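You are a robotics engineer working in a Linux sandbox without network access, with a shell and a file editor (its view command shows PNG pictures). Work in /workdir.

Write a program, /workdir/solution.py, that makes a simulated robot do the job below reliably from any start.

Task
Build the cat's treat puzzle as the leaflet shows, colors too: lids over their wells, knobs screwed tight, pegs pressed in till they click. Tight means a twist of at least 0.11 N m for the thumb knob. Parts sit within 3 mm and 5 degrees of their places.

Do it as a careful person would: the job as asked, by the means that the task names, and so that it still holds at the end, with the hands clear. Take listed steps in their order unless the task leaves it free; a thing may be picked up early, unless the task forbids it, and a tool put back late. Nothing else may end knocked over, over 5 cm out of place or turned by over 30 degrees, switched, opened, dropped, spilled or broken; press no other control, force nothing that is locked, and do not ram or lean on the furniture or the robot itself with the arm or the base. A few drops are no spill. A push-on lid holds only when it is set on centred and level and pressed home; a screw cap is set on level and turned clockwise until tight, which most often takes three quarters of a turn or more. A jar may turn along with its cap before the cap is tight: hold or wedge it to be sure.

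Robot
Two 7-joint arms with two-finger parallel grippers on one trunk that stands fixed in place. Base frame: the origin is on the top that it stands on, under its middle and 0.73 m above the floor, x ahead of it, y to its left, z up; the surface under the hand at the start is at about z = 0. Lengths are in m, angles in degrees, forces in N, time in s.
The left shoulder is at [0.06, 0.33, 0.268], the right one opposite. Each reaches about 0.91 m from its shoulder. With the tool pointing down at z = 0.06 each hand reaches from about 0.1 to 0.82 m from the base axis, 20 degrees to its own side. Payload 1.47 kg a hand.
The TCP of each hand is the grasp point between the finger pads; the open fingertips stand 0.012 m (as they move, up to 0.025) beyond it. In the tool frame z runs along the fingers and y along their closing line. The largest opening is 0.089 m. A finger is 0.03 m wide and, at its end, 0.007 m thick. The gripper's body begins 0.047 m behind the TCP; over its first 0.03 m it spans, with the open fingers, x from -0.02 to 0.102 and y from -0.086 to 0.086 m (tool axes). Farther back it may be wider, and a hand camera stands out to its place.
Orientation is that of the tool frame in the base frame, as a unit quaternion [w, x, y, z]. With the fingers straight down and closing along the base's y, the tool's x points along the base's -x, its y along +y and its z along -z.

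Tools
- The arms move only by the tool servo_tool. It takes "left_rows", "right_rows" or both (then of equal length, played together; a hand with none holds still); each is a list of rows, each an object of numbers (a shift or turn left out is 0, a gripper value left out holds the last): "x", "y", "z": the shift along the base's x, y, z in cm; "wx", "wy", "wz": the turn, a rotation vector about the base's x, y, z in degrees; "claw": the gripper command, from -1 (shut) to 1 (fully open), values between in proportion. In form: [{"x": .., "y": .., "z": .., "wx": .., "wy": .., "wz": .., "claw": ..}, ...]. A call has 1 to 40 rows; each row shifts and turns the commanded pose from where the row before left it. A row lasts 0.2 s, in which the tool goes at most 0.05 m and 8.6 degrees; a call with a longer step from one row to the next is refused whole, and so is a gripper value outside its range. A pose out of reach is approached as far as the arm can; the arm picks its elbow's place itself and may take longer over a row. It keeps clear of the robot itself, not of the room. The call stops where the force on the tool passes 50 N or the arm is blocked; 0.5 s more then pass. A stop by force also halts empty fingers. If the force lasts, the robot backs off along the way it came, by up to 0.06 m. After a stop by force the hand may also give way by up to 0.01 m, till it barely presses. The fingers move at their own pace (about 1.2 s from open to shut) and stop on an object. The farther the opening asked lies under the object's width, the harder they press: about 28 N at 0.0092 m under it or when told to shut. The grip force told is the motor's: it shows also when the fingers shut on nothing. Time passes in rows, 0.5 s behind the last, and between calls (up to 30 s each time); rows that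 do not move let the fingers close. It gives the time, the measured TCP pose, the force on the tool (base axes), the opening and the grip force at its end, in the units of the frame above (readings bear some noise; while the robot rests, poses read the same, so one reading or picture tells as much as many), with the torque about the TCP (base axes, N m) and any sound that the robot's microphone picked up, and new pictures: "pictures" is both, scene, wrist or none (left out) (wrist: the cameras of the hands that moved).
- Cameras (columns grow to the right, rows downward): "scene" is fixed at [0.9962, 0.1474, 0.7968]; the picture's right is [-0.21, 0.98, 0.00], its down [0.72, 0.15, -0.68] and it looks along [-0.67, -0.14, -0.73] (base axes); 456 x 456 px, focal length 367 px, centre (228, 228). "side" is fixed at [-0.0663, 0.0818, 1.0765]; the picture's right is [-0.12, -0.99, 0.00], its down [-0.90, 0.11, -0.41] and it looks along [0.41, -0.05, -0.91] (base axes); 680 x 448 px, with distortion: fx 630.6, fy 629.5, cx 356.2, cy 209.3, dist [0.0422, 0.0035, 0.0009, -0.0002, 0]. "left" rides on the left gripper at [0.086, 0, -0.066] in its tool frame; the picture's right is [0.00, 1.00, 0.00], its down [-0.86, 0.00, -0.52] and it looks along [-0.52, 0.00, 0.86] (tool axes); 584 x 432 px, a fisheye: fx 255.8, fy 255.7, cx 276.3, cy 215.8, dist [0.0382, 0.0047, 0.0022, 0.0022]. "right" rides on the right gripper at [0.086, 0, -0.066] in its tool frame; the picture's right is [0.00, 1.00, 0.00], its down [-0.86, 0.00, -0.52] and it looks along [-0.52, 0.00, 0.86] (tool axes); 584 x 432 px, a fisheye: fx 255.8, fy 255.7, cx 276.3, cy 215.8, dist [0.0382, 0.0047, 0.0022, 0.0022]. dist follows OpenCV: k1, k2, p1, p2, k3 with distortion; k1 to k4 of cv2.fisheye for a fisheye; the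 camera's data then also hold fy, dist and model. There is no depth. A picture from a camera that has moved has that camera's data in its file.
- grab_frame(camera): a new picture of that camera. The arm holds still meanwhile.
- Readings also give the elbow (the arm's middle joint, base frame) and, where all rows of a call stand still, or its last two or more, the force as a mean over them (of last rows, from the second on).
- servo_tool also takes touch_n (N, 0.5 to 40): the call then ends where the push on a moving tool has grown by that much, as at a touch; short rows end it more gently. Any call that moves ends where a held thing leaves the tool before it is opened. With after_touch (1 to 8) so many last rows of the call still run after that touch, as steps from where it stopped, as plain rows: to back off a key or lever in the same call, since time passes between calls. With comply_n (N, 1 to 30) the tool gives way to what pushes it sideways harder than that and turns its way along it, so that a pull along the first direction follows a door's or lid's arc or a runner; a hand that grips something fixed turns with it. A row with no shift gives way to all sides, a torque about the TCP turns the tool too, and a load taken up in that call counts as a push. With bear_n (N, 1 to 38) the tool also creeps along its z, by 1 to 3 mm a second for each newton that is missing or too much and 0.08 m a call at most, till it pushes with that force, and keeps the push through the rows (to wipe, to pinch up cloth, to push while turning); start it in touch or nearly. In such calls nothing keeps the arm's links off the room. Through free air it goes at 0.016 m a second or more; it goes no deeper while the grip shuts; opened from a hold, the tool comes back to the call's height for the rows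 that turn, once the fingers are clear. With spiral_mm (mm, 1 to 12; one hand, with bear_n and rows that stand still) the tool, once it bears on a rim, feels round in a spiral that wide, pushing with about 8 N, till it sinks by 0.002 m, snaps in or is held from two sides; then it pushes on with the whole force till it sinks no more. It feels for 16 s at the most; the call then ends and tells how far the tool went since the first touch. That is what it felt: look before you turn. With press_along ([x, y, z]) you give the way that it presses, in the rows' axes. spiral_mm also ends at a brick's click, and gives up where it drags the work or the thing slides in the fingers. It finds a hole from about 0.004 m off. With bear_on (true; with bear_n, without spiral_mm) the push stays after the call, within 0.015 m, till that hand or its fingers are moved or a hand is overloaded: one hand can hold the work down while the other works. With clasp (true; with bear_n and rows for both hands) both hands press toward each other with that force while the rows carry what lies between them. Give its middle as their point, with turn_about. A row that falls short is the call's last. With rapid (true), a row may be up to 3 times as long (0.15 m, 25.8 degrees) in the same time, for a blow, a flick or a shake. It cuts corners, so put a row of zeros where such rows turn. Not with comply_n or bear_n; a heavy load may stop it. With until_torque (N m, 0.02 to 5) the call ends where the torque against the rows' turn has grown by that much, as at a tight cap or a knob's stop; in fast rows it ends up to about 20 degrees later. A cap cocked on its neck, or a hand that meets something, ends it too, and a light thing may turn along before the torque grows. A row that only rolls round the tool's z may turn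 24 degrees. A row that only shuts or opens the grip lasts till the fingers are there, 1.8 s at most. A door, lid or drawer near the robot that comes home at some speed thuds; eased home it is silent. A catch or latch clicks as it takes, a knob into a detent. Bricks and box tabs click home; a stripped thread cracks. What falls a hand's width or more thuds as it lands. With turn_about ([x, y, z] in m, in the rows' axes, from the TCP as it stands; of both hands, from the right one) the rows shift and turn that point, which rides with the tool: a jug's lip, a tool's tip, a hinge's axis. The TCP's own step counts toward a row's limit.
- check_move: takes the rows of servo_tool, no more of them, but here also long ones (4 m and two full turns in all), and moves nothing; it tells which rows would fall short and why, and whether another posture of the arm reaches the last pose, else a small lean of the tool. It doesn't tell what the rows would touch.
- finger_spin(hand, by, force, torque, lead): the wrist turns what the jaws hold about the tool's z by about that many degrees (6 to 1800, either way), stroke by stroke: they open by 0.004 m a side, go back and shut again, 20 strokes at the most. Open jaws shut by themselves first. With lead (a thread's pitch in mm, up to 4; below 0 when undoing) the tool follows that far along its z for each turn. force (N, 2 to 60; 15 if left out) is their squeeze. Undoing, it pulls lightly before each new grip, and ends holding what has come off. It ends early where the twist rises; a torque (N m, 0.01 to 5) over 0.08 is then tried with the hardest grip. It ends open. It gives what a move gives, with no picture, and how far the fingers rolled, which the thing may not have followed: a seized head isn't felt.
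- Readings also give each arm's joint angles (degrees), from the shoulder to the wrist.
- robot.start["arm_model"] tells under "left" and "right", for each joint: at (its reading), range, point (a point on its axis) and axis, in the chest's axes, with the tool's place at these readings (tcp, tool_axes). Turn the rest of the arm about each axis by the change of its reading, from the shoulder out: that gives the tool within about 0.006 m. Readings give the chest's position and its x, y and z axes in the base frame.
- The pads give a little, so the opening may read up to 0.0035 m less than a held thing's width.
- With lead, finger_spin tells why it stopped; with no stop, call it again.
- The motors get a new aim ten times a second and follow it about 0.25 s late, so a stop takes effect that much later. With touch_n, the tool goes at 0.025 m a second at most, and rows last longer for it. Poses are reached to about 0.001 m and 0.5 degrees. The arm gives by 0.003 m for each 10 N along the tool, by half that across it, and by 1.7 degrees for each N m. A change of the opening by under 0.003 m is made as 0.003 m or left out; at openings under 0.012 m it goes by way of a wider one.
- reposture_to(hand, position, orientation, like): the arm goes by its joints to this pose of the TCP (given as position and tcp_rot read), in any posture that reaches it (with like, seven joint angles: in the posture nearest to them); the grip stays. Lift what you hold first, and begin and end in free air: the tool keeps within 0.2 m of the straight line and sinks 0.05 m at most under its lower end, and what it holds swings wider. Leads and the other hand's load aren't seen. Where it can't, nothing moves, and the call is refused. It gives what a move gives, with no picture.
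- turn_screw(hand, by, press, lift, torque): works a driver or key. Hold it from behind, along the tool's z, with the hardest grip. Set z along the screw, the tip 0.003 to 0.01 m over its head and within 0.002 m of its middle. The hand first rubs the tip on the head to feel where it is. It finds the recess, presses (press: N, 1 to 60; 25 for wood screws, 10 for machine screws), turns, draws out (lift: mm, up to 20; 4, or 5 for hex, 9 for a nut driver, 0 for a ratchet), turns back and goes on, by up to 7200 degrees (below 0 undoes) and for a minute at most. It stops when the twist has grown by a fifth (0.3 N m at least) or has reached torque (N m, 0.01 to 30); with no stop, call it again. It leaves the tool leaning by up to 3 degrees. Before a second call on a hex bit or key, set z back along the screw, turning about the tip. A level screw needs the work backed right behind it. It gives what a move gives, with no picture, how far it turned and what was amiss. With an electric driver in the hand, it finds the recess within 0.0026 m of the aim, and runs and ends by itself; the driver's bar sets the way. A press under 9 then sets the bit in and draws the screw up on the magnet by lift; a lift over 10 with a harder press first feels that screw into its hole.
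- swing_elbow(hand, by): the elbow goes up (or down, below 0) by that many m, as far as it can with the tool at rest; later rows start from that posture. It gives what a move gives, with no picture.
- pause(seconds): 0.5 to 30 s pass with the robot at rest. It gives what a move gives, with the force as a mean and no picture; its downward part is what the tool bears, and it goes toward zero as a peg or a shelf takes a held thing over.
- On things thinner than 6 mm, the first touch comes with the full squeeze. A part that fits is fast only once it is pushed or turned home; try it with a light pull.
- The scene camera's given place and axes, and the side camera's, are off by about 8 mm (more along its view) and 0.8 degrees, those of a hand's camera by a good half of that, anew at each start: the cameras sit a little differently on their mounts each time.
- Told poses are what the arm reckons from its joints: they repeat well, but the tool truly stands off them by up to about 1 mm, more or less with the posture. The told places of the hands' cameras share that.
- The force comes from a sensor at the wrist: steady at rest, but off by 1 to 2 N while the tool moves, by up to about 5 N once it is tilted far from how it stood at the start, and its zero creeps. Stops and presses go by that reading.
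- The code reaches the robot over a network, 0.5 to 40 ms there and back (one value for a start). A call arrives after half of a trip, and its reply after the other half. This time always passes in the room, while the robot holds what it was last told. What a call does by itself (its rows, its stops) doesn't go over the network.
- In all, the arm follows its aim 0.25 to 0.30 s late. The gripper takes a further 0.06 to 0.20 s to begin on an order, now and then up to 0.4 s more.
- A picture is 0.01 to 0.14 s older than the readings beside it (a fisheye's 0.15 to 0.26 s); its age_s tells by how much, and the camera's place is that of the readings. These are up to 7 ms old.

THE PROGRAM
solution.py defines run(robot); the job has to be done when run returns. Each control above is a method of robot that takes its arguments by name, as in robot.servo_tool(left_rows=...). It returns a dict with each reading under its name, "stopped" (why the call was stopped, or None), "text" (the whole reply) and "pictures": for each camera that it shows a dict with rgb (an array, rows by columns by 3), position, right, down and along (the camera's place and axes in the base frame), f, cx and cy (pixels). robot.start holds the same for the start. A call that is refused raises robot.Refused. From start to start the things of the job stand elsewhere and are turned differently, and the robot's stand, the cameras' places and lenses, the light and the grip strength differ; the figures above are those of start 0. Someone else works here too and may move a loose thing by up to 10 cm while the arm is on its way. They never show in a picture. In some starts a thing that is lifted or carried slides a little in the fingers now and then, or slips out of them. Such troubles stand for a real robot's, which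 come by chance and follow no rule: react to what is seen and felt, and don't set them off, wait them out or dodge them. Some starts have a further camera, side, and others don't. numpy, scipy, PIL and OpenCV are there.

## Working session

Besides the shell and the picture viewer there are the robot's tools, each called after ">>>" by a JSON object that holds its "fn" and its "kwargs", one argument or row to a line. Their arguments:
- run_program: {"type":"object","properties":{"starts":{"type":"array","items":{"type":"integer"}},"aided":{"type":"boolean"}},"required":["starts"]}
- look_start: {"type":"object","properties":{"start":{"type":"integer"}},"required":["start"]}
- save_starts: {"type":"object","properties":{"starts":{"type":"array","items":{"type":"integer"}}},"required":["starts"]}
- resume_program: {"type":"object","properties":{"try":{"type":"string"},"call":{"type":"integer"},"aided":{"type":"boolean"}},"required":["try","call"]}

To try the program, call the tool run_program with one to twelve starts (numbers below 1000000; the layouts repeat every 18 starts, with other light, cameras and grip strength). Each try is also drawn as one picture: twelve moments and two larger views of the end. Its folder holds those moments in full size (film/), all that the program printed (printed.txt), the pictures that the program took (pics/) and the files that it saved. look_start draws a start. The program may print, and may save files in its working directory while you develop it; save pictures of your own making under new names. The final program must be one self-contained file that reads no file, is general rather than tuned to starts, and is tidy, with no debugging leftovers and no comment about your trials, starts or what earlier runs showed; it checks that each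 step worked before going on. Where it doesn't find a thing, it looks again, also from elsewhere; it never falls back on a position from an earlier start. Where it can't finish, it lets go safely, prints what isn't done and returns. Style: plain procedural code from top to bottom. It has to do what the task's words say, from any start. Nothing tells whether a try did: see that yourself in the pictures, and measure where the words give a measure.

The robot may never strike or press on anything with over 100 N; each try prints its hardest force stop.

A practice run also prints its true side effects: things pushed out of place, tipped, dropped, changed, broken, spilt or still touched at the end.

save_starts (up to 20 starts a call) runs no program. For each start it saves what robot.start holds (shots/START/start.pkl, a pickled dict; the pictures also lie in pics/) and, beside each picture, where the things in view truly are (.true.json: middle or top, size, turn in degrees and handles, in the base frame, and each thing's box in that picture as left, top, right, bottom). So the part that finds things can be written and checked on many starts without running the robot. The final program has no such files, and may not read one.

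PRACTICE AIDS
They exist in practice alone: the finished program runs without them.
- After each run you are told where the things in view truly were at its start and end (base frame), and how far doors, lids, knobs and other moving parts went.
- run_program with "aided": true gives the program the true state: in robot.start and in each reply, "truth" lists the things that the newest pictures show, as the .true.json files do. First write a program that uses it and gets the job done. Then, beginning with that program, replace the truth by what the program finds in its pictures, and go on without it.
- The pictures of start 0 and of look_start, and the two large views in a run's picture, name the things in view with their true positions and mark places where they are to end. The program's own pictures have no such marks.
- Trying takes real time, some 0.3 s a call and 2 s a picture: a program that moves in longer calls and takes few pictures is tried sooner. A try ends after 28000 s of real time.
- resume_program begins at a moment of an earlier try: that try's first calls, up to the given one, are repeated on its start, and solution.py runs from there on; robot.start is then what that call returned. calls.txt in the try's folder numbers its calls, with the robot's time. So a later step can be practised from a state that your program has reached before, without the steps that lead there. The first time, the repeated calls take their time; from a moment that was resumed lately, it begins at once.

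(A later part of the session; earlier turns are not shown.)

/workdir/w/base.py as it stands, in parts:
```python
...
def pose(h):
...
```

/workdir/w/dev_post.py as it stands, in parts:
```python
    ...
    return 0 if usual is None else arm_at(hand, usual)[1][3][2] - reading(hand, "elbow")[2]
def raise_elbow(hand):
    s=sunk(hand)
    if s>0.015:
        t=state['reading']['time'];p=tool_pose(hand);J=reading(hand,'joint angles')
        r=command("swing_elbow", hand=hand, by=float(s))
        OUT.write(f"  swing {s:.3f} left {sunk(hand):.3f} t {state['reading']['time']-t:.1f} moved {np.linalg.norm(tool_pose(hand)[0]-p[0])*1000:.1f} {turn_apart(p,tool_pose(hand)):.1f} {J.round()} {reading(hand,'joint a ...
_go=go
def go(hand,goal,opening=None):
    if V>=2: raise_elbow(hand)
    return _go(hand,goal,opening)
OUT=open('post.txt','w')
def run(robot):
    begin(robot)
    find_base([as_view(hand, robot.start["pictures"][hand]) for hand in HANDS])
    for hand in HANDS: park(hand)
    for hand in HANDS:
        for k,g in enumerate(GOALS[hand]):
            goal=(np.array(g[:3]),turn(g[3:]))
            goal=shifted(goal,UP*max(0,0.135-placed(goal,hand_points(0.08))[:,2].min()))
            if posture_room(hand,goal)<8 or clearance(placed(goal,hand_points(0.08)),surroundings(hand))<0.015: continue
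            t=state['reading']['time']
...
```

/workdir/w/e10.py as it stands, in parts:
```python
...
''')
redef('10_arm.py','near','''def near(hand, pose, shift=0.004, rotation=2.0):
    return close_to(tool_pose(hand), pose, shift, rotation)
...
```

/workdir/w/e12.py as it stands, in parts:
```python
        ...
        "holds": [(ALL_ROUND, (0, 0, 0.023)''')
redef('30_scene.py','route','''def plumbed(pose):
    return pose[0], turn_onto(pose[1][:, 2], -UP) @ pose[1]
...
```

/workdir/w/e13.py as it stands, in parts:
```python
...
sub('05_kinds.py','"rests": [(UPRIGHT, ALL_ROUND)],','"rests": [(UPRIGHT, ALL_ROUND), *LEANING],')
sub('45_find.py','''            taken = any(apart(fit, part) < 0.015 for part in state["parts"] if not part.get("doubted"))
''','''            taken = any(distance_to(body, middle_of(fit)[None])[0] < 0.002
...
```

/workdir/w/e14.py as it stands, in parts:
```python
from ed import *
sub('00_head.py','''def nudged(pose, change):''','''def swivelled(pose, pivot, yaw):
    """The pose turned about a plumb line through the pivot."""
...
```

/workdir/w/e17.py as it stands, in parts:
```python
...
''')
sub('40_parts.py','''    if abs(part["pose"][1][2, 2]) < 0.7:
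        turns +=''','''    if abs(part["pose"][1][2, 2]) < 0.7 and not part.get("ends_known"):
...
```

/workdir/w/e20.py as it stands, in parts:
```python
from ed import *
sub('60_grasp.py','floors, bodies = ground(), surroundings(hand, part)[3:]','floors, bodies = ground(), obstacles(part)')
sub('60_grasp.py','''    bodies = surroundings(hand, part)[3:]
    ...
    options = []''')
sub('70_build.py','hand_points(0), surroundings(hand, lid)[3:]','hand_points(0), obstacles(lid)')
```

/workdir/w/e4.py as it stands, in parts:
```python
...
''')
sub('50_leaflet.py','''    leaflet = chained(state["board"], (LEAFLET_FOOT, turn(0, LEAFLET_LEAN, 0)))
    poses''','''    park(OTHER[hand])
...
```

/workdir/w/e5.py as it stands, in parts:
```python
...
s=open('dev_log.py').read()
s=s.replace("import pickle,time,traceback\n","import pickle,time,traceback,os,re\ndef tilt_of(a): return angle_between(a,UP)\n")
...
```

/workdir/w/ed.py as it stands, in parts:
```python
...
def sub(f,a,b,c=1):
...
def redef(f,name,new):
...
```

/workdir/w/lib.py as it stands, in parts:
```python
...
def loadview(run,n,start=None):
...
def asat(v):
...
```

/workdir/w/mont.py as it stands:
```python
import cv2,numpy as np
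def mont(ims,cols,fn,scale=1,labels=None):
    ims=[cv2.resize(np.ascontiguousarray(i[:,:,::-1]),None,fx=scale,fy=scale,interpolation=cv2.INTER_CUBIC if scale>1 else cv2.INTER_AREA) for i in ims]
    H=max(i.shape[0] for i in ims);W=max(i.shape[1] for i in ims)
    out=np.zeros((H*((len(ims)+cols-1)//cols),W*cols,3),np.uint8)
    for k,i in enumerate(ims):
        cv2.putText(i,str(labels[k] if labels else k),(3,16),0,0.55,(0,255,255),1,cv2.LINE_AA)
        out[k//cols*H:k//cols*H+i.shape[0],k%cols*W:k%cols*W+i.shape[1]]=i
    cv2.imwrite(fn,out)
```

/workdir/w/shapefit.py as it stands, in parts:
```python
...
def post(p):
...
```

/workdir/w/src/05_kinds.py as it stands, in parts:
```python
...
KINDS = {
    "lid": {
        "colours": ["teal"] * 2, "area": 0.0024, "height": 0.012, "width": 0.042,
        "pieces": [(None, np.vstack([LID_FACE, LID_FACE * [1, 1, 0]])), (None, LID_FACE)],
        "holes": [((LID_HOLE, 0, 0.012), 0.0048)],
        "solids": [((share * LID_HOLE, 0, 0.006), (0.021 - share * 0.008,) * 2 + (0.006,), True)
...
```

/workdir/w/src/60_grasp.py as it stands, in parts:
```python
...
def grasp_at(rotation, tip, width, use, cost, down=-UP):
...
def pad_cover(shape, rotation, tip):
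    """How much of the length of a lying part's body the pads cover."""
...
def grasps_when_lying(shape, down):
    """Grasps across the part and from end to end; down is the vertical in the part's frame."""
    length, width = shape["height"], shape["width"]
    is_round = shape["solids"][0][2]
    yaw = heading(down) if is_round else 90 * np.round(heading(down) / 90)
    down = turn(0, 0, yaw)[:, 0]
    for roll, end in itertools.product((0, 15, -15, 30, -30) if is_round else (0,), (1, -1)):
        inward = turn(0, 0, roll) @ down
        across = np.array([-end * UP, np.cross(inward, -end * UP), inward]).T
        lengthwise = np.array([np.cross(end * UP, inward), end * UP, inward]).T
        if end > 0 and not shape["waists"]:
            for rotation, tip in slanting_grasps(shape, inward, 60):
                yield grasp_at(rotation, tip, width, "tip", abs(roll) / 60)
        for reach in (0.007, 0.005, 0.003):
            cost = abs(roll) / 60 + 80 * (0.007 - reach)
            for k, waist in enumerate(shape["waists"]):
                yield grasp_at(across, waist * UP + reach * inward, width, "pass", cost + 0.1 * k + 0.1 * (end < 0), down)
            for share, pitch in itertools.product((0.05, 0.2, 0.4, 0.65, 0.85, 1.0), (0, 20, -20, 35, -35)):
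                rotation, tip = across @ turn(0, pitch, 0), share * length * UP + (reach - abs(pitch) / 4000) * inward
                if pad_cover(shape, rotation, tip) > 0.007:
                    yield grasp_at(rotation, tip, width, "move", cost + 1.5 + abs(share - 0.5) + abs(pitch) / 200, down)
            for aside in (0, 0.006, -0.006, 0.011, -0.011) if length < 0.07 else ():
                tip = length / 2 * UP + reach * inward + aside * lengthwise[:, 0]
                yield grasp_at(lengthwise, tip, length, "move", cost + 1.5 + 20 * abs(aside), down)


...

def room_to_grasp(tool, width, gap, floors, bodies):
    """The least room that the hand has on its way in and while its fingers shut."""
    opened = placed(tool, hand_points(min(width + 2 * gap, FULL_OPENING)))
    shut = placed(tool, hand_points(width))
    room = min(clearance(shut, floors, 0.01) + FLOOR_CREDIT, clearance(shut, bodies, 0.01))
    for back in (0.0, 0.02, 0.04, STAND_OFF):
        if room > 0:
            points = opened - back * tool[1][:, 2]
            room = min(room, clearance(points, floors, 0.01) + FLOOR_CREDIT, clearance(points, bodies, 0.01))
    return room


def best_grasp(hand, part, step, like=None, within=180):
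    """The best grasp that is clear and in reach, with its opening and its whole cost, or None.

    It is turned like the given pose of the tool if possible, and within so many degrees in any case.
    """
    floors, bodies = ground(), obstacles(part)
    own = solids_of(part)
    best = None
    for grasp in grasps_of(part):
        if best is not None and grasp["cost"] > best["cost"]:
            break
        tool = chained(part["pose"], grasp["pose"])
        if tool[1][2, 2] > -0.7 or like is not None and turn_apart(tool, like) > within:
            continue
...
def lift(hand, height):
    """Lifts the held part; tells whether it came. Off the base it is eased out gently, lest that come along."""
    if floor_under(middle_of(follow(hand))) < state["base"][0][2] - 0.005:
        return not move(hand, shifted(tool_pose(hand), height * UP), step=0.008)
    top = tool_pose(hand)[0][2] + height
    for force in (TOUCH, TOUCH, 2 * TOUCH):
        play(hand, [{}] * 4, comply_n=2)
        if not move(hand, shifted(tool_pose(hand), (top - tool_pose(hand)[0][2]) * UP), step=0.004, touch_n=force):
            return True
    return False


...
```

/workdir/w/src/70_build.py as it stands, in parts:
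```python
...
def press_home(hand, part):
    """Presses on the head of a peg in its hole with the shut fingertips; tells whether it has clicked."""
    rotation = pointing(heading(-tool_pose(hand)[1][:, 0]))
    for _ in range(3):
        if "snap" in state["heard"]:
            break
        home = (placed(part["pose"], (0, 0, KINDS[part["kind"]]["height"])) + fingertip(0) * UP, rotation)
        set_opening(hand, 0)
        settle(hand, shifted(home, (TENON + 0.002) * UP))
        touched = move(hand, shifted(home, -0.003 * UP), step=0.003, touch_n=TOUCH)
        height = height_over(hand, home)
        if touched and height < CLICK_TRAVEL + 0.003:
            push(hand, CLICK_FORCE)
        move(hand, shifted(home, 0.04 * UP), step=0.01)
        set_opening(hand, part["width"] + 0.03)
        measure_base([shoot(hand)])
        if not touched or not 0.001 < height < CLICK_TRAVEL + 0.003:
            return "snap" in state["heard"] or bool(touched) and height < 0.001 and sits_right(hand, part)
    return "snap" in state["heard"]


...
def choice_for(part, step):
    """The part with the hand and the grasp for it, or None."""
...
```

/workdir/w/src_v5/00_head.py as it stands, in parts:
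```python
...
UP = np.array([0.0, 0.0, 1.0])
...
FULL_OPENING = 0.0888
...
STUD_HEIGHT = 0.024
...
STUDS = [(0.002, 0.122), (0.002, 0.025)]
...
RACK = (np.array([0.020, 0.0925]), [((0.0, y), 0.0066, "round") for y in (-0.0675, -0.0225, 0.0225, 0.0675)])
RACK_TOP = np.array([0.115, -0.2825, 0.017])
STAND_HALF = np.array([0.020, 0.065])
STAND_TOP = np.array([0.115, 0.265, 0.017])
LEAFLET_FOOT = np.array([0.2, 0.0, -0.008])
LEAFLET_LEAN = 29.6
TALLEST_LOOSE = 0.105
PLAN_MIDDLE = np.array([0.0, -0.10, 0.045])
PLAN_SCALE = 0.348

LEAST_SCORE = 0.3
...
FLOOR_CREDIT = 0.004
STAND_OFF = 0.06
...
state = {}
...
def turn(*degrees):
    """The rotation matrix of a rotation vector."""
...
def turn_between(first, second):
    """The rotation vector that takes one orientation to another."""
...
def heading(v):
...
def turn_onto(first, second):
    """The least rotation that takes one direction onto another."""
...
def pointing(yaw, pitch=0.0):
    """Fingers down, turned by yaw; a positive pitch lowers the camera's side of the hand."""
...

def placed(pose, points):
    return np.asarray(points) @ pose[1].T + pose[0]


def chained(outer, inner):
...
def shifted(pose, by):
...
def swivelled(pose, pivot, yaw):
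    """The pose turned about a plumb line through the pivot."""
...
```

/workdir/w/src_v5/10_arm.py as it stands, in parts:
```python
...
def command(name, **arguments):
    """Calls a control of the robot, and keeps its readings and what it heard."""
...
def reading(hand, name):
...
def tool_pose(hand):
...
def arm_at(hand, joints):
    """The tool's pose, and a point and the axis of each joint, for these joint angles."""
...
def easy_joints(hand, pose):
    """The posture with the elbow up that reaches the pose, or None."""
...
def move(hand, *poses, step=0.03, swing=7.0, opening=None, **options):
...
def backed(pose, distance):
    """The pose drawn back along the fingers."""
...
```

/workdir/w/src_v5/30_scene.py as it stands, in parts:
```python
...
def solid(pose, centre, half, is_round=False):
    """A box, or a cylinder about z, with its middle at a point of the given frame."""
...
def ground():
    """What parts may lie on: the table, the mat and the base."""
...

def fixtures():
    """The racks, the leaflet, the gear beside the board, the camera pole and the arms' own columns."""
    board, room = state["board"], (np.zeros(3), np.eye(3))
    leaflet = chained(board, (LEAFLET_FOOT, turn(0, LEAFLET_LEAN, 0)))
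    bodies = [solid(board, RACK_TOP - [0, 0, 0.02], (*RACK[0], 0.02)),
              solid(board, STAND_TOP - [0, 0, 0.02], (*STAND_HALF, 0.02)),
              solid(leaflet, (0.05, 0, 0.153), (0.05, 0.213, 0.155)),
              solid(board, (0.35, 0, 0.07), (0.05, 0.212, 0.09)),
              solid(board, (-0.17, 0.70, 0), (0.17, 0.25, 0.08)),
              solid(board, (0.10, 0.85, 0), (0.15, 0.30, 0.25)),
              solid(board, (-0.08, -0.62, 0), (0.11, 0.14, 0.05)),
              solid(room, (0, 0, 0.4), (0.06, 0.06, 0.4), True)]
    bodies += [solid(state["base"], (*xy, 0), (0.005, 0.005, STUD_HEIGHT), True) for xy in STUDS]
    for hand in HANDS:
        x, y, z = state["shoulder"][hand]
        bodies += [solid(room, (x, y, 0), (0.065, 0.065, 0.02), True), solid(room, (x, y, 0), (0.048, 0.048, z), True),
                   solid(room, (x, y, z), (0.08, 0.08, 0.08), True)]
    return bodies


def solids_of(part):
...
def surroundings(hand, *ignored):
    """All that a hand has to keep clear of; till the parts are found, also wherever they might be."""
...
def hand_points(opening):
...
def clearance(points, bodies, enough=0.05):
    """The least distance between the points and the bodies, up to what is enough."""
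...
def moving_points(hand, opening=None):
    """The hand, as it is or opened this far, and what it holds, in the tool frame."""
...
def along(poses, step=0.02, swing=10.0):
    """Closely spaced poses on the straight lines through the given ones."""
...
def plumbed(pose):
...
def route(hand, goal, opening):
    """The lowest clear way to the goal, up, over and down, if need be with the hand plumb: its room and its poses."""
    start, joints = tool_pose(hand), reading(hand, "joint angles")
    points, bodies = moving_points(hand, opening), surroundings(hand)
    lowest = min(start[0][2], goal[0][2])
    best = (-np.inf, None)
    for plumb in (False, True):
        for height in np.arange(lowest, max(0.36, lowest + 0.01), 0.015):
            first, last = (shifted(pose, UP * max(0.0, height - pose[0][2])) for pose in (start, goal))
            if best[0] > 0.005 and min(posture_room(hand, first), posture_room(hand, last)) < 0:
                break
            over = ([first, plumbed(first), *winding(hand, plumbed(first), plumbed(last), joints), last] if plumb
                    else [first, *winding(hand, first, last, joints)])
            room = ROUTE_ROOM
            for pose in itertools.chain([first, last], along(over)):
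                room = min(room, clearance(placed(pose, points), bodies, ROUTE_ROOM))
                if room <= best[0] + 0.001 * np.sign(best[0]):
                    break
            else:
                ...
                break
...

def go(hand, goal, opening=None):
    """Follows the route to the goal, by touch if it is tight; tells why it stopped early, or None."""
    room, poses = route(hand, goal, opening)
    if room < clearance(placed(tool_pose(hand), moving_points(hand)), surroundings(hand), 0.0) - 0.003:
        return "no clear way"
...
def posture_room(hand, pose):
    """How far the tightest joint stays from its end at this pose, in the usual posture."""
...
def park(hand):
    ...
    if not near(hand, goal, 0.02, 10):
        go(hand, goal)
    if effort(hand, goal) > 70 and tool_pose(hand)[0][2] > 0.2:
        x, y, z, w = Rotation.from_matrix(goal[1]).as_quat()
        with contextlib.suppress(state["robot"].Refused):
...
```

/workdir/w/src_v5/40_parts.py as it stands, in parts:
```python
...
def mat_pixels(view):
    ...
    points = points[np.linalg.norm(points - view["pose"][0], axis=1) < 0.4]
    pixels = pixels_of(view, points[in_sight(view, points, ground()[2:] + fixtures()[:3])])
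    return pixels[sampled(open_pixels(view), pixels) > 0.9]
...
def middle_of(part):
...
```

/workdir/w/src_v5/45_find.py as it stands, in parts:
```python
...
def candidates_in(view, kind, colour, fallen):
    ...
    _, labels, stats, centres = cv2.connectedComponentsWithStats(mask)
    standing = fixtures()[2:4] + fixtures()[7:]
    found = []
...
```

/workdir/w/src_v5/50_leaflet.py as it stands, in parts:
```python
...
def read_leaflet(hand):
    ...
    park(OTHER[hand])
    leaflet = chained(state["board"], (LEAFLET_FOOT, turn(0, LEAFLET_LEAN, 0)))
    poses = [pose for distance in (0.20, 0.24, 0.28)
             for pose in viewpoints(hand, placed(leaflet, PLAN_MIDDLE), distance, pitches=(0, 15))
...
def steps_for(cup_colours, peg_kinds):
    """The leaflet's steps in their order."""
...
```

```bash
cd /workdir/w; cat > t85.py <<'E'
import sys,numpy as np
for run in sys.argv[1:]:
    L=open(f'../runs/{run}/post.txt').read().splitlines()
    R=[l.split() for l in L if not l.startswith('  ')]
    A=np.array([[float(x) for x in r[4:8]] for r in R])
    print(run,len(R),'short',sum(r[3]!='True' for r in R),'time',A[:,0].sum().round(),'sunk pct',np.percentile(A[:,1],[50,90,99,100]).round(3),'room<8',(A[:,2]<8).sum(),'dev>60',(A[:,3]>60).sum(),'dev>100',(A[:,3]>100).sum(),'swings',sum(l.startswith('  ') for l in L))
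    for l,r in zip([l for l in L if not l.startswith('  ')],R):
        if r[3]!='True' or float(r[6])<8 or float(r[7])>100 or float(r[5])>0.1: print('    ',' '.join(l.replace('.]',']').replace('. ',' ').split())[:170])
E
python3 t85.py 022_start900 022_start901 022_start902; grep swing ../runs/022_start902/post.txt | sed -E 's/\. / /g; s/ +/ /g' | head -24
```

```text
022_start900 338 short 1 time 1145.0 sunk pct [0.001 0.034 0.154 0.288] room<8 1 dev>60 19 dev>100 6 swings 0
     32 left go False 4.7 0.288 -0 124 | [ 58 -101 -82 169 -78 58 -175] [ -1 -31 -20 162 46 53 66] [0.376 0.301 0.179] None
     68 left go True 3.0 0.151 19 49 | [ 17 -77 -57 162 -38 87 -92] [ -32 -45 -13 165 3 71 -135] [0.227 0.435 0.155] None
     118 left go True 5.4 0.160 37 68 | [ 61 -67 -69 144 -39 110 30] [ -7 -20 -13 148 -9 85 -15] [0.234 0.423 0.161] None
     119 left go True 2.2 0.101 53 79 | [108 -50 -83 128 -28 97 44] [ 28 -1 -16 130 4 86 6] [0.328 0.253 0.16 ] None
     120 left go True 3.0 0.182 26 60 | [ 88 -78 -61 155 -58 90 -1] [ 28 -35 -12 161 -7 54 -45] [0.323 0.252 0.151] None
     122 left go True 2.7 0.101 10 88 | [165 -51 -85 121 -57 89 -16] [ 77 3 -14 126 -13 61 -49] [ 0.291 -0.026 0.154] None
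     153 left go True 5.1 0.155 14 47 | [ 26 -88 -52 167 -42 94 -74] [ -21 -58 -11 170 -1 72 -117] [0.229 0.399 0.158] None
     39 right go True 4.0 0.011 36 114 | [ 139 20 -128 143 21 51 -21] [ 27 -13 -14 144 -5 48 -1] [ 0.426 -0.251 0.151] None
     40 right go True 4.2 0.043 35 105 | [ 128 36 -119 146 36 59 58] [ 26 -18 -14 148 -6 49 91] [ 0.4 -0.256 0.151] None
     41 right go True 3.6 0.011 24 120 | [ 119 32 -142 157 71 87 45] [ 5 -28 -22 160 54 60 57] [ 0.376 -0.25 0.196] None
     109 right go True 6.6 0.113 16 54 | [ 52 -55 -76 165 7 32 -96] [ 8 -20 -25 160 61 58 -134] [ 0.379 -0.249 0.157] None
     129 right go True 4.2 0.030 17 134 | [ 135 51 -145 164 30 64 115] [ 1 -44 -11 166 -10 58 148] [ 0.301 -0.373 0.151] None
     130 right go True 4.6 0.020 15 140 | [ 139 51 -150 166 28 63 50] [ -1 -47 -11 167 -8 57 79] [ 0.298 -0.373 0.152] None
022_start901 332 short 1 time 1172.0 sunk pct [0.    0.026 0.124 0.179] room<8 2 dev>60 18 dev>100 5 swings 0
     144 left go True 2.6 0.056 35 103 | [ 103 41 -117 146 41 62 39] [ 4 -19 -14 149 -6 49 76] [0.399 0.39 0.15 ] None
     145 left go True 2.6 0.104 53 85 | [ 116 51 -100 128 53 73 80] [ 45 -3 -15 132 -1 50 120] [0.435 0.114 0.162] None
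     38 right go True 2.6 0.017 40 104 | [ 127 23 -118 141 24 53 80] [ 24 -11 -14 142 -4 49 103] [ 0.435 -0.265 0.151] None
     39 right go True 4.1 0.006 26 123 | [ 149 17 -137 144 15 49 -16] [ 27 -13 -14 144 -5 48 -1] [ 0.426 -0.251 0.151] None
     40 right go True 3.8 0.026 34 111 | [ 135 30 -125 147 30 56 63] [ 26 -18 -14 148 -6 49 91] [ 0.4 -0.256 0.151] None
     41 right go True 2.8 0.002 23 130 | [ 130 29 -152 157 68 81 47] [ 5 -28 -22 160 54 60 57] [ 0.376 -0.25 0.196] None
     109 right go True 6.4 0.179 16 82 | [ 54 -68 -85 165 -22 35 -75] [ 8 -20 -25 160 61 58 -134] [ 0.379 -0.249 0.157] None
     115 right go True 5.2 0.169 42 72 | [ 81 -68 -72 140 -62 84 -78] [ 9 -14 -14 145 -4 48 -123] [ 0.424 -0.364 0.151] None
     117 right go True 3.7 0.058 6 100 | [ 168 -41 -103 110 -44 66 -6] [ 68 14 -17 113 6 52 -40] [0.373 0.088 0.151] None
     118 right go False 2.6 0.112 -0 99 | [175 -58 -92 106 -68 87 -39] [ 76 16 -16 110 -13 54 -82] [0.357 0.11 0.154] None
     137 right go True 3.2 0.139 20 59 | [ 47 -60 -81 161 -4 42 -93] [ -5 -15 -23 156 55 66 -138] [ 0.375 -0.3 0.156] None
     146 right go True 3.8 0.129 19 56 | [ 46 -58 -78 162 -3 43 -92] [ -3 -17 -23 157 53 65 -135] [ 0.371 -0.293 0.157] None
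022_start902 338 short 0 time 1202.0 sunk pct [0.    0.007 0.055 0.1  ] room<8 0 dev>60 3 dev>100 0 swings 17
 swing 0.073 left 0.004 t 1.5 moved 0.1 0.0 [ 85 -50 -52 124 -37 92 -136.] [ 39 -26 -25 126 -11 78 -161.] None
 swing 0.051 left 0.003 t 1.2 moved 0.3 0.1 [ -2 -57 -42 164 -20 75 -113.] [ -28 -46 -17 165 1 71 -133.] None
 swing 0.020 left 0.006 t 1.1 moved 0.4 0.1 [ 22 -36 38 154 14 68 -44.] [ 35 -31 25 155 5 66 -36.] None
 swing 0.058 left 0.004 t 1.3 moved 0.1 0.2 [ 6 -63 38 159 23 80 82.] [ 35 -51 14 160 2 75 104.] None
 swing 0.047 left 0.005 t 1.3 moved 0.2 0.1 [ 43 -39 -59 147 -26 94 7.] [ 11 -23 -30 148 -14 86 -10.] None
 swing 0.028 left 0.004 t 1.2 moved 0.5 0.2 [ 40 -36 -43 128 -24 81 6.] [ 12 -27 -23 129 -10 76 -7.] None
 swing 0.084 left 0.003 t 1.3 moved 0.2 0.2 [ 13 -75 -44 168 -32 83 -87.] [ -18 -59 -15 170 -4 72 -114.] None
 swing 0.016 left 0.005 t 1.1 moved 0.2 0.0 [ 10 -25 51 149 10 40 -129.] [ 26 -19 34 150 -4 39 -119.] None
 swing 0.031 left 0.005 t 1.1 moved 0.5 0.1 [ 28 -45 39 160 14 66 -71.] [ 48 -38 20 160 -1 64 -58.] None
 swing 0.068 left 0.005 t 1.4 moved 0.6 0.3 [ 41 -49 -59 163 22 42 82.] [ 12 -30 -29 160 51 57 60.] None
 swing 0.015 left 0.005 t 1.1 moved 0.1 0.0 [ 46 -24 -52 145 -23 52 -108.] [ 31 -19 -38 146 -14 50 -116.] None
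 swing 0.038 left 0.004 t 1.2 moved 0.2 0.2 [ 28 -53 -39 164 -34 65 89.] [ 8 -45 -18 166 -15 58 74.] None
 swing 0.027 left 0.005 t 1.2 moved 0.4 0.1 [ 32 -30 -59 159 38 52 -123.] [ 13 -20 -40 157 50 61 -132.] None
 swing 0.100 left 0.006 t 1.6 moved 0.8 0.2 [ 51 -52 -73 165 12 33 -99.] [ 20 -23 -37 161 57 53 -131.] None
 swing 0.016 left 0.004 t 1.0 moved 0.4 0.0 [ 17 -48 -28 165 -24 61 160.] [ 6 -45 -17 166 -14 58 152.] None
 swing 0.024 left 0.003 t 1.1 moved 0.3 0.0 [ 19 -52 -32 166 -26 62 94.] [ 3 -47 -16 167 -12 58 82.] None
 swing 0.022 left 0.005 t 1.1 moved 0.3 0.2 [ 31 -27 -59 158 42 54 -128.] [ 13 -19 -41 157 51 62 -135.] None
```

```bash
cd /workdir/w; cat > e21.py <<'E'
from ed import *
redef('10_arm.py','winding','''
def raise_elbow(hand):
    """Swings the elbow back up where the arm has let it sink, lest the posture drift to the joints' ends."""
    usual = easy_joints(hand, tool_pose(hand))
    sunk = 0.0 if usual is None else arm_at(hand, usual)[1][3, 2] - reading(hand, "elbow")[2]
    if sunk > 0.01:
        command("swing_elbow", hand=hand, by=float(sunk + 0.003))


def winding(hand, start, end):
    """Poses from start to end that blend the hand's lean, and turn it the way round that its last joint allows."""
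    goal = easy_joints(hand, end)
    if goal is None:
        return [end]
    tools = [arm_at(hand, joints)[0] for joints in np.linspace(reading(hand, "joint angles"), goal, 9)]
    yaws = np.unwrap([yaw_of(tool) for tool in tools], period=360)
    ends = [np.r_[pose[0], turn_between(plumbed(pose)[1], pose[1]), yaw] for pose, yaw in zip((start, end), yaws[::8])]
    between = np.linspace(*ends, 2 + int(abs(yaws[-1] - yaws[0]) / 60))[1:-1]
    return [(values[:3], turn(values[3:6]) @ pointing(values[6])) for values in between] + [end]
''')
redef('30_scene.py','plumbed','')
sub('00_head.py','''def placed(pose, points):''','''def plumbed(tool):
    """The tool's pose with its lean taken out."""
    return tool[0], turn_onto(tool[1][:, 2], -UP) @ tool[1]


def yaw_of(tool):
    return heading(-plumbed(tool)[1][:, 0])


def placed(pose, points):''')
sub('30_scene.py','''    start, joints = tool_pose(hand), reading(hand, "joint angles")
    points, bodies = moving_points(hand, opening), surroundings(hand)
''','''    start, points, bodies = tool_pose(hand), moving_points(hand, opening), surroundings(hand)
''')
sub('30_scene.py','''*winding(hand, plumbed(first), plumbed(last), joints), last] if plumb
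                    else [first, *winding(hand, first, last, joints)])''','''*winding(hand, plumbed(first), plumbed(last)), last] if plumb
                    else [first, *winding(hand, first, last)])''')
sub('30_scene.py','''    room, poses = route(hand, goal, opening)
    if room <''','''    raise_elbow(hand)
    room, poses = route(hand, goal, opening)
    if room <''')
sub('30_scene.py','''        go(hand, goal)
    if effort''','''        go(hand, goal)
        raise_elbow(hand)
    if effort''')
sub('70_build.py','rotation = pointing(heading(-tool_pose(hand)[1][:, 0]))','rotation = plumbed(tool_pose(hand))[1]')
redef('30_scene.py','fixtures','''
def leaflet_pose():
    return chained(state["board"], (LEAFLET_FOOT, turn(0, LEAFLET_LEAN, 0)))


def leaflet_solids(niche=0.0):
    """The leaflet and the space that it overhangs, less a niche at both sides."""
    return [solid(leaflet_pose(), (0.009, 0, 0.153), (0.009, LEAFLET_HALF, 0.155)),
            solid(leaflet_pose(), (0.05, 0, 0.153), (0.05, LEAFLET_HALF - niche, 0.155)),
            solid(state["board"], (0.35, 0, 0.07), (0.05, LEAFLET_HALF - niche, 0.09))]


def uprights():
    """The studs, the camera pole and the arms' own columns."""
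    room = (np.zeros(3), np.eye(3))
    bodies = [solid(state["base"], (*xy, 0), (0.005, 0.005, STUD_HEIGHT), True) for xy in STUDS]
    bodies.append(solid(room, (0, 0, 0.4), (0.06, 0.06, 0.4), True))
    for x, y, z in state["shoulder"].values():
        bodies += [solid(room, (x, y, 0), (0.065, 0.065, 0.02), True), solid(room, (x, y, 0), (0.048, 0.048, z), True),
                   solid(room, (x, y, z), (0.08, 0.08, 0.08), True)]
    return bodies


def racks():
    return [solid(state["board"], top - [0, 0, 0.02], (*half, 0.02))
            for top, half in ((RACK_TOP, RACK[0]), (STAND_TOP, STAND_HALF))]
''')
redef('30_scene.py','obstacles','''
def obstacles(*ignored, niche=0.0):
    """What stands on the ground: the fixed things, and all parts that are not in a hand but for the ignored ones."""
    skipped = [*ignored, *state["held"].values()]
    parts = [part for part in state["parts"] if not any(part is other for other in skipped)]
    return (racks() + leaflet_solids(niche) + uprights() + [solid(state["board"], *box) for box in GEAR]
            + [body for part in parts for body in solids_of(part)])
''')
sub('00_head.py','''LEAFLET_LEAN = 29.6
''','''LEAFLET_LEAN = 29.6
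LEAFLET_HALF = 0.213
GEAR = [((-0.17, 0.70, 0), (0.17, 0.25, 0.08)), ((0.10, 0.85, 0), (0.15, 0.30, 0.25)),
        ((-0.08, -0.62, 0), (0.11, 0.14, 0.05))]
''')
sub('40_parts.py','ground()[2:] + fixtures()[:3]','ground()[2:] + racks() + leaflet_solids()')
sub('45_find.py','standing = fixtures()[2:4] + fixtures()[7:]','standing = leaflet_solids() + uprights()')
sub('50_leaflet.py','''    leaflet = chained(state["board"], (LEAFLET_FOOT, turn(0, LEAFLET_LEAN, 0)))
''','''    leaflet = leaflet_pose()
''')
sub('60_grasp.py','floors, bodies = ground(), obstacles(part)','floors, bodies = ground(), obstacles(part, niche=0.025)')
redef('60_grasp.py','room_to_grasp','''
def room_to_grasp(tool, width, gap, floors, bodies):
    """The least room that the hand has on its way in, which begins outside the leaflet's overhang, and as it shuts."""
    opened = placed(tool, hand_points(min(width + 2 * gap, FULL_OPENING)))
    shut = placed(tool, hand_points(width))
    room = min(clearance(shut, floors, 0.01) + FLOOR_CREDIT, clearance(shut, bodies, 0.01))
    for back in (0.0, 0.02, 0.04, STAND_OFF):
        if room > 0:
            points = opened - back * tool[1][:, 2]
            near_by = bodies + leaflet_solids() if back == STAND_OFF else bodies
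            room = min(room, clearance(points, floors, 0.01) + FLOOR_CREDIT, clearance(points, near_by, 0.01))
    return room
''')
sub('60_grasp.py','''    """Lifts the held part; tells whether it came. Off the base it is eased out gently, lest that come along."""
''','''    """Lifts the held part; tells whether it came.

    From under the leaflet it is drawn out along the fingers. Off the base it is eased gently, lest that come along.
    """
    if clearance(placed(tool_pose(hand), moving_points(hand)), leaflet_solids()) < 0:
        return not move(hand, backed(tool_pose(hand), STAND_OFF), step=0.008)
''')
E
python3 e21.py; grep -n "fixtures" src/*.py; cat >> lib.py <<'E'
def fixtures(): return racks()+leaflet_solids()+uprights()+[solid(state['board'],*b) for b in GEAR]
E
cat > t86.py <<'E'
from lib import *
v=loadview('021_start8',90);asat(v)
p=[p for p in state['parts'] if p['kind']=='tall peg' and 'seat' not in p][0]
S={s['kind']:s for s in steps_for(['red','yellow','blue'],['tall peg','short peg','short peg','tall peg'])}
p0=p['pose'];m=middle_of(p)
for dy,dyaw in itertools.product((0,0.003,0.006),(0,5,10,-5)):
    p['pose']=shifted(swivelled(p0,m,dyaw),np.array([0,dy,0.001]));t=time.time()
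    c=choice_for(p,S['tall peg'])
    if c:
        T=chained(p['pose'],c[2]['pose']);print(dy,dyaw,c[1],c[2]['use'],round(c[2]['cost'],2),round(c[2]['room']*1000,1),T[0],T[1][:,2],round(yaw_of(T)),round(1000*clearance(placed(T,hand_points(c[2]['opening'])),leaflet_solids()),1),round(time.time()-t,1))
    else: print(dy,dyaw,None)
E
python3 t86.py
```

```text
0 0 None
0 5 right move 3.6 2.4 [ 0.5861 -0.1801  0.0283] [ 0.2286  0.4447 -0.866 ] 62 9.4 1.6
0 10 right move 3.38 3.9 [ 0.5864 -0.1791  0.0266] [ 0.189  0.463 -0.866] 67 7.5 1.6
0 -5 right move 2.28 4.5 [ 0.6046 -0.1965  0.0308] [-0.4572  0.3591 -0.8137] -38 -9.5 1.1
0.003 0 None
0.003 5 right move 3.6 2.4 [ 0.5861 -0.1771  0.0283] [ 0.2286  0.4447 -0.866 ] 62 9.4 1.6
0.003 10 right move 3.38 3.9 [ 0.5864 -0.1761  0.0266] [ 0.189  0.463 -0.866] 67 6.6 1.6
0.003 -5 right move 2.62 2.7 [ 0.6046 -0.1935  0.0308] [-0.4572  0.3591 -0.8137] -38 -12.5 1.5
0.006 0 None
0.006 5 right move 3.6 2.4 [ 0.5861 -0.1741  0.0283] [ 0.2286  0.4447 -0.866 ] 62 9.4 1.6
0.006 10 right move 3.38 3.9 [ 0.5864 -0.1731  0.0266] [ 0.189  0.463 -0.866] 67 3.6 1.6
0.006 -5 None
```

```bash
cd /workdir/w; cat > t87.py <<'E'
from lib import *
v=loadview('021_start8',90);asat(v)
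p=[p for p in state['parts'] if p['kind']=='tall peg' and 'seat' not in p][0]
shape=KINDS['tall peg'];p0=p['pose'];m=middle_of(p)
for dy,dyaw in ((0,0),(0.003,4)):
  pose=shifted(swivelled(p0,m,dyaw),np.array([0,dy,0.001]))
  down=-pose[1][2];down=turn(0,0,heading(down))[:,0];R=[]
  for roll,end,reach,share,pitch in itertools.product((0,8,15),(1,-1),(0.007,0.005),(0.65,0.75,0.85,1.0),(0,20,-20,35,-35,45,-45)):
    inward=turn(0,0,roll)@down;across=np.array([-end*UP,np.cross(inward,-end*UP),inward]).T
    rotation,tip=across@turn(0,pitch,0),share*0.067*UP+(reach-abs(pitch)/4000)*inward
    c=pad_cover(shape,rotation,tip)
    if c<=0.004: continue
    tool=chained(pose,grasp_at(rotation,tip,0.018,'move',0,down)['pose'])
    P=placed(tool,hand_points(0.024));z=tool[1][:,2]
    card=min(clearance(P-b*z,leaflet_solids(0.025)[:1]) for b in (0,0.02,0.04));core=min(clearance(P-b*z,leaflet_solids(0.025)[1:]) for b in (0,0.02,0.04))
    r=[card,core,clearance(P-0.06*z,leaflet_solids()),clearance(P,ground())+FLOOR_CREDIT]
    R.append((min(r),np.round(np.array(r)*1000,1),roll,end,reach,share,pitch,c,round(min(posture_room('right',tool),posture_room('right',backed(tool,STAND_OFF))))))
  R.sort(key=lambda r:-r[0])
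  for r in R[:12]: print(*r[1:])
  print()
E
python3 t87.py
```

```text
[ 8.7 20.  18.2  6. ] 0 1 0.007 0.75 45 0.006 -90
[ 6.2 14.9  8.8  5.5] 0 1 0.007 0.75 35 0.007 22
[ 6.2 14.9  8.8  5.5] 0 -1 0.007 0.75 -35 0.007 47
[ 3.8 23.6 26.7  5.5] 8 1 0.005 0.65 45 0.006 -90
[ 3.5 23.3 26.5  3.5] 8 1 0.007 0.65 45 0.01 -90
[ 8.6 27.  30.1  3.4] 8 1 0.007 0.75 45 0.006 -90
[ 5.9 30.6 38.   3.3] 15 1 0.005 0.65 45 0.006 8
[ 7.8 22.3 22.   2.9] 8 1 0.007 0.75 35 0.007 14
[ 7.8 22.3 22.   2.9] 8 -1 0.007 0.75 -35 0.007 62
[ 4.  26.3 30.8  2.8] 15 1 0.005 0.65 35 0.007 6
[ 4.  26.3 30.8  2.8] 15 -1 0.005 0.65 -35 0.007 68
[ 2.6 16.4 14.6  6.1] 0 1 0.007 0.65 45 0.01 -90

[ 6.3 11.5  7.1  6. ] 0 1 0.007 0.75 45 0.006 -90
[ 5.1 18.7 19.5  3.4] 8 1 0.007 0.75 45 0.006 -90
[ 3.9 14.7 12.5  2.9] 8 1 0.007 0.75 35 0.007 12
[ 3.9 14.7 12.5  2.9] 8 -1 0.007 0.75 -35 0.007 57
[ 2.4 23.1 28.3  3.3] 15 1 0.005 0.65 45 0.006 8
[ 1.9 22.6 27.8  1.4] 15 1 0.007 0.65 45 0.01 8
[ 5.6 25.8 31.1  1.3] 15 1 0.007 0.75 45 0.006 -90
[1.  8.3 3.9 6.1] 0 1 0.007 0.65 45 0.01 -90
[ 1.4 22.1 25.   0.8] 15 1 0.007 0.75 35 0.007 5
[ 1.4 22.1 25.   0.8] 15 -1 0.007 0.75 -35 0.007 63
[ 0.2 15.8 16.6  5.5] 8 1 0.005 0.65 45 0.006 -90
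[0.1 8.3 3.9 8.1] 0 1 0.005 0.65 45 0.006 -90
```

```bash
cd /workdir/w; cat > e22.py <<'E'
from ed import *
sub('60_grasp.py','(0, 15, -15, 30, -30) if is_round','(0, 8, -8, 15, -15, 30, -30) if is_round')
sub('60_grasp.py','''            for share, pitch in itertools.product((0.05, 0.2, 0.4, 0.65, 0.85, 1.0), (0, 20, -20, 35, -35)):
                rotation, tip = across @ turn(0, pitch, 0), share * length * UP + (reach - abs(pitch) / 4000) * inward
                if pad_cover(shape, rotation, tip) > 0.007:
                    yield grasp_at(rotation, tip, width, "move", cost + 1.5 + abs(share - 0.5) + abs(pitch) / 200, down)
''','''            for share, pitch in itertools.product((0.05, 0.2, 0.4, 0.65, 0.75, 0.85, 1.0), (0, 20, -20, 35, -35)):
                rotation, tip = across @ turn(0, pitch, 0), share * length * UP + (reach - abs(pitch) / 4000) * inward
                cover = pad_cover(shape, rotation, tip)
                if cover > 0.0065:
                    awkward = abs(share - 0.5) + abs(pitch) / 200 + 100 * max(0.0, 0.011 - cover)
                    yield grasp_at(rotation, tip, width, "move", cost + 1.5 + awkward, down)
''')
E
python3 e22.py; python3 t86.py
```

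```text
0 0 right move 2.59 5.4 [ 0.6115 -0.1984  0.0307] [-0.4867  0.3179 -0.8137] -33 -11.9 2.5
0 5 right move 3.36 2.7 [ 0.6114 -0.1988  0.0305] [-0.4587  0.3747 -0.8057] -26 -10.4 3.0
0 10 right move 3.38 3.9 [ 0.5864 -0.1791  0.0266] [ 0.189  0.463 -0.866] 67 7.5 3.0
0 -5 right move 2.28 4.5 [ 0.6046 -0.1965  0.0308] [-0.4572  0.3591 -0.8137] -38 -9.5 1.7
0.003 0 right move 2.87 4.0 [ 0.6115 -0.1954  0.0307] [-0.4867  0.3179 -0.8137] -33 -14.9 2.8
0.003 5 right move 3.35 2.7 [ 0.6114 -0.1958  0.0305] [-0.4587  0.3747 -0.8057] -26 -13.4 2.9
0.003 10 right move 3.38 3.9 [ 0.5864 -0.1761  0.0266] [ 0.189  0.463 -0.866] 67 6.6 3.0
0.003 -5 right move 2.58 5.4 [ 0.6099 -0.1976  0.0307] [-0.4572  0.3591 -0.8137] -38 -8.4 2.5
0.006 0 right move 3.28 2.7 [ 0.6098 -0.195   0.0305] [-0.4243  0.4133 -0.8057] -31 -10.5 2.9
0.006 5 right move 3.49 2.0 [ 0.6114 -0.1928  0.0305] [-0.4587  0.3747 -0.8057] -26 -16.4 2.9
0.006 10 right move 3.38 3.9 [ 0.5864 -0.1731  0.0266] [ 0.189  0.463 -0.866] 67 3.6 2.9
0.006 -5 right move 2.58 5.4 [ 0.6099 -0.1946  0.0307] [-0.4572  0.3591 -0.8137] -38 -11.4 2.3
```

```bash
cd /workdir/w; for r in ../runs/01[6-9]_* ../runs/02[01]_*; do [ -f $r/log.txt ] && awk -v r=$(basename $r) '/> sits_right/{k=$0;n++} /fit sits_right/{a=$0} /fit best_fit/{b=$0} /< sits_right False/{print r,substr(k,14,70); print "     ",substr(a,20,110); print "     ",substr(b,20,110)}' $r/log.txt; done | sed -E 's/ +/ /g'; cat ../runs/01[6-9]_*/log.txt ../runs/02[01]_*/log.txt | grep -c "< sits_right"
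```

```text
017_start1205 > sits_right (left,<brown post [0.4332 0.1116 0.0704] tilt0.1 yaw-9
 it sits_right [0.44 0.3 0.39] 33 moved [-0.4 5.3 -0. ] [-0.1 -0.1 -1.2]
 it best_fit [0.41 0.42 0.31] 36 moved [-0.3 3.1 0.3] [-4.2 -0.2 0.1]
018_start1205 > sits_right (right,<white drum [0.4336 0.0723 0.094 ] tilt0.1 yaw8
 it sits_right [0.22 0.13 0.18] -66 moved [-1.9 -3.9 0.1] [-0. -0. 0.7]
 it best_fit [0.26 0.33 0.44] 37 moved [ 0.5 -4.1 9. ] [ 9.1 -0.8 -1.2]
018_start1205 > sits_right (left,<white drum [0.4326 0.0719 0.0945] tilt0.1 yaw89
 it sits_right [0.25 0.12 0.15] -63 moved [2.3 1.9 0.1] [-0. -0. -1.8]
 it best_fit [0.36 0.33 0.43] 54 moved [1.1 3. 9.9] [10.3 -0.7 2.8]
018_start1205 > sits_right (left,<white drum [0.4328 0.0714 0.0942] tilt0.0 yaw89
 it sits_right [0.27 0.12 0.14] -61 moved [2.1 1.4 0.1] [-0. -0. -2.8]
 it best_fit [0.35 0.33 0.44] 55 moved [1. 2.5 9.7] [10.5 -0.7 3.2]
018_start1205 > sits_right (left,<white drum [0.4327 0.0719 0.0946] tilt0.0 yaw89
 it sits_right [0.22 0.1 0.21] -64 moved [2.1 1.4 0.1] [ 0. -0. -1.4]
 it best_fit [0.35 0.31 0.44] 51 moved [0.6 3.7 9.9] [10.1 -0.4 3.3]
018_start1205 > sits_right (left,<white drum [0.4328 0.0716 0.0943] tilt0.0 yaw89
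 it sits_right [0.23 0.1 0.19] -63 moved [ 1.2 -0.1 0.1] [-0. -0. -2.3]
 it best_fit [0.33 0.32 0.42] 44 moved [0. 2.4 9.8] [10.8 -0.7 2.3]
018_start1205 > sits_right (left,<white drum [0.4325 0.072 0.0945] tilt0.0 yaw89
 it sits_right [0.22 0.1 0.21] -63 moved [1.7 1.1 0.1] [-0. -0. -1.5]
 it best_fit [0.33 0.32 0.43] 47 moved [0.4 3.6 9.7] [10.3 -0.5 2.9]
018_start1205 > sits_right (left,<white drum [0.4331 0.0721 0.0945] tilt0.0 yaw89
 it sits_right [0.25 0.12 0.15] -63 moved [2.7 0.9 0.1] [-0. 0. -2.6]
 it best_fit [0.35 0.34 0.44] 56 moved [1.7 2.5 9.6] [10.7 -0.8 2.9]
018_start1205 > sits_right (left,<white drum [0.4328 0.0719 0.0944] tilt0.0 yaw89
 it sits_right [0.25 0.12 0.16] -62 moved [2.4 0.8 0.1] [-0. -0. -2.8]
 it best_fit [0.35 0.34 0.44] 57 moved [1.1 2.3 9.7] [10.5 -0.8 3. ]
018_start1205 > sits_right (left,<white drum [0.4328 0.072 0.0943] tilt0.0 yaw89
 it sits_right [0.18 0.1 0.19] -71 moved [2.4 1.6 0.1] [-0. -0. -2.2]
 it best_fit [0.37 0.33 0.43] 57 moved [ 1.1 3.2 10. ] [10.3 -0.8 3. ]
018_start1205 > sits_right (left,<white drum [0.4328 0.0721 0.0945] tilt0.0 yaw89
 it sits_right [0.22 0.12 0.2 ] -59 moved [ 1.7 -0.3 0.1] [-0. 0. -3.3]
 it best_fit [0.35 0.31 0.43] 49 moved [ 0.6 2.6 10. ] [10.3 -0.8 2.8]
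018_start1205 > sits_right (left,<white drum [0.4331 0.0723 0.0943] tilt0.0 yaw89
 it sits_right [0.24 0.1 0.18] -65 moved [2.3 0.6 0.1] [-0. -0. -2.3]
 it best_fit [0.35 0.34 0.43] 57 moved [0.8 2.7 9.9] [10.6 -0.7 2.1]
018_start1205 > sits_right (left,<white drum [0.433 0.0721 0.0941] tilt0.0 yaw89
 it sits_right [0.26 0.12 0.16] -60 moved [1.8 0.6 0.1] [-0. -0. -1.3]
 it best_fit [0.36 0.34 0.44] 57 moved [0.8 2.4 9.7] [10.4 -0.8 2.4]
018_start1205 > sits_right (left,<white drum [0.4329 0.0724 0.0944] tilt0.0 yaw89
 it sits_right [0.26 0.11 0.17] -60 moved [2. 1.4 0.1] [-0. -0. -2.3]
 it best_fit [0.37 0.34 0.44] 60 moved [ 1.1 3.5 10. ] [10.7 -1.1 6. ]
018_start1205 > sits_right (left,<white drum [0.4329 0.0724 0.0944] tilt0.1 yaw89
 it sits_right [0.24 0.11 0.18] -62 moved [1.4 0.2 0.1] [-0. -0. -0.3]
 it best_fit [0.36 0.33 0.44] 57 moved [0.2 2.2 9.8] [10.3 -0.6 2.7]
018_start1205 > sits_right (left,<white drum [0.4328 0.0726 0.0942] tilt0.0 yaw89
 it sits_right [0.24 0.11 0.18] -64 moved [1.6 1.2 0.1] [-0. -0. -2.7]
 it best_fit [0.33 0.34 0.43] 51 moved [0.1 3.4 9.8] [10.5 -0.7 2.8]
019_start1212 > sits_right (right,<white drum [0.4322 0.1223 0.0946] tilt0.0 yaw-
 it sits_right [0.28 0.15 0.17] -51 moved [ 1.7 -0. 0.1] [ 0. -0. 1.1]
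 it best_fit [0.44 0.36 0.46] 86 moved [ 0.5 -0.8 9.7] [-10. -0.5 -0.6]
019_start1212 > sits_right (left,<white drum [0.4334 0.1217 0.0938] tilt0.1 yaw-9
 it sits_right [0.25 0.11 0.21] -58 moved [-0.8 -0.3 0.1] [ 0. 0. -1.8]
 it best_fit [0.41 0.43 0.41] 83 moved [ 0.3 -2. 9.7] [-9.4 0.1 0.3]
019_start1212 > sits_right (left,<white drum [0.4334 0.1218 0.0935] tilt0.1 yaw-9
 it sits_right [0.3 0.11 0.16] -56 moved [-1.1 2.9 0.1] [ 0. -0. -2.]
 it best_fit [0.41 0.43 0.43] 86 moved [0.1 2.3 9. ] [-9.6 0.4 -0.5]
019_start1212 > sits_right (left,<white drum [0.4333 0.1213 0.094 ] tilt0.1 yaw-9
 it sits_right [0.27 0.12 0.18] -56 moved [-0.5 1.3 0.1] [ 0. -0. -1.1]
 it best_fit [0.41 0.46 0.43] 97 moved [0.7 0.3 9.2] [-10. 0.4 -0.2]
019_start1212 > sits_right (left,<white drum [0.4332 0.1211 0.0938] tilt0.1 yaw-9
 it sits_right [0.31 0.1 0.2 ] -49 moved [-1.8 -1.9 0.2] [ 0. 0. -1.5]
 it best_fit [0.42 0.43 0.43] 89 moved [-0.9 -3.7 9.2] [-10.1 0.5 0.6]
019_start1212 > sits_right (left,<white drum [0.4335 0.1209 0.0938] tilt0.1 yaw-9
 it sits_right [0.23 0.1 0.21] -65 moved [-0.2 0.5 0.1] [0. 0. 0.6]
 it best_fit [0.42 0.44 0.41] 90 moved [ 0.9 -1.8 9.3] [-9.9 0.5 0.4]
019_start1212 > sits_right (left,<white drum [0.4333 0.1209 0.0942] tilt0.1 yaw-9
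 it sits_right [0.28 0.12 0.22] -46 moved [-1.8 -2.7 0.2] [ 0. -0. -1.6]
 it best_fit [0.42 0.43 0.37] 75 moved [-0.5 -2.3 9.2] [-9.9 0.4 -2.3]
019_start1212 > sits_right (left,<white drum [0.4334 0.1207 0.0943] tilt0.1 yaw-9
 it sits_right [0.27 0.14 0.19] -54 moved [-0.9 -0.1 0.1] [ 0. 0. -1.6]
 it best_fit [0.39 0.45 0.41] 87 moved [ 0.4 -1. 9.4] [-9.9 0.4 -0.1]
019_start1212 > sits_right (left,<white drum [0.4333 0.1214 0.0937] tilt0.1 yaw-9
 it sits_right [0.1 0.15 0.31] -59 moved [-1.9 0.9 0. ] [-0. 0. -0.6]
 it best_fit [0.4 0.4 0.4] 72 moved [-0.4 -3.4 10.2] [-9.2 0.6 5.3]
019_start1212 > sits_right (left,<white drum [0.433 0.1214 0.0935] tilt0.1 yaw-9
 it sits_right [0.17 0.13 0.29] -51 moved [3. 3.4 0.1] [-0. 0. -1.9]
 it best_fit [0.43 0.32 0.4 ] 61 moved [ 0.5 -2.1 9.7] [-9.4 -0.2 0.8]
019_start1212 > sits_right (left,<white drum [0.4331 0.1213 0.0934] tilt0.1 yaw-9
 it sits_right [0.19 0.13 0.31] -42 moved [4.2 3.8 0.1] [-0. 0. -1.5]
 it best_fit [0.42 0.26 0.4 ] 46 moved [ 1.4 -1.3 9.4] [-8.9 -0.1 0.2]
019_start1212 > sits_right (left,<white drum [0.4328 0.1209 0.0939] tilt0.1 yaw-9
 it sits_right [0.19 0.15 0.28] -46 moved [2.4 2.7 0.1] [-0. 0. -3.5]
 it best_fit [0.42 0.37 0.41] 72 moved [-0.3 -2.8 9.6] [-9.4 -0.1 2.1]
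019_start1212 > sits_right (left,<white drum [0.4335 0.1203 0.0937] tilt0.2 yaw-9
 it sits_right [0.21 0.12 0.08] -83 moved [0.2 2.8 0. ] [-0. -0.1 1.4]
 it best_fit [0.15 0.14 0.09] -93 moved [-0.2 0.5 7.1] [ 1.1 -1.9 3.9]
019_start1212 > sits_right (left,<white drum [0.4329 0.1206 0.0939] tilt0.2 yaw-9
 it sits_right [0.13 0.12 0.17] -81 moved [2.5 3.5 0. ] [-0. 0. 1.7]
 it best_fit [0.21 0.2 0.36] -17 moved [0.7 1.5 7.7] [-9.4 0.5 2. ]
019_start1212 > sits_right (left,<white drum [0.4329 0.1206 0.0938] tilt0.2 yaw-9
 it sits_right [0.21 0.12 0.27] -48 moved [2.3 3.4 0.1] [-0. 0. -3.4]
 it best_fit [0.41 0.34 0.41] 62 moved [-0.3 -2.3 9.6] [-9.3 0. 2.8]
021_start1501 > sits_right (right,<teal lid [0.3662 0.0511 0.0401] tilt0.1 yaw90.
 it sits_right [0.53 0.46 0.63] 87 moved [ 0.2 0.3 -0.3] [-0. -0. 0.9]
 it best_fit [0.68 0.63 0.63] 97 moved [ 0.1 0.3 -0.7] [0.4 1.3 0.7]
207
```

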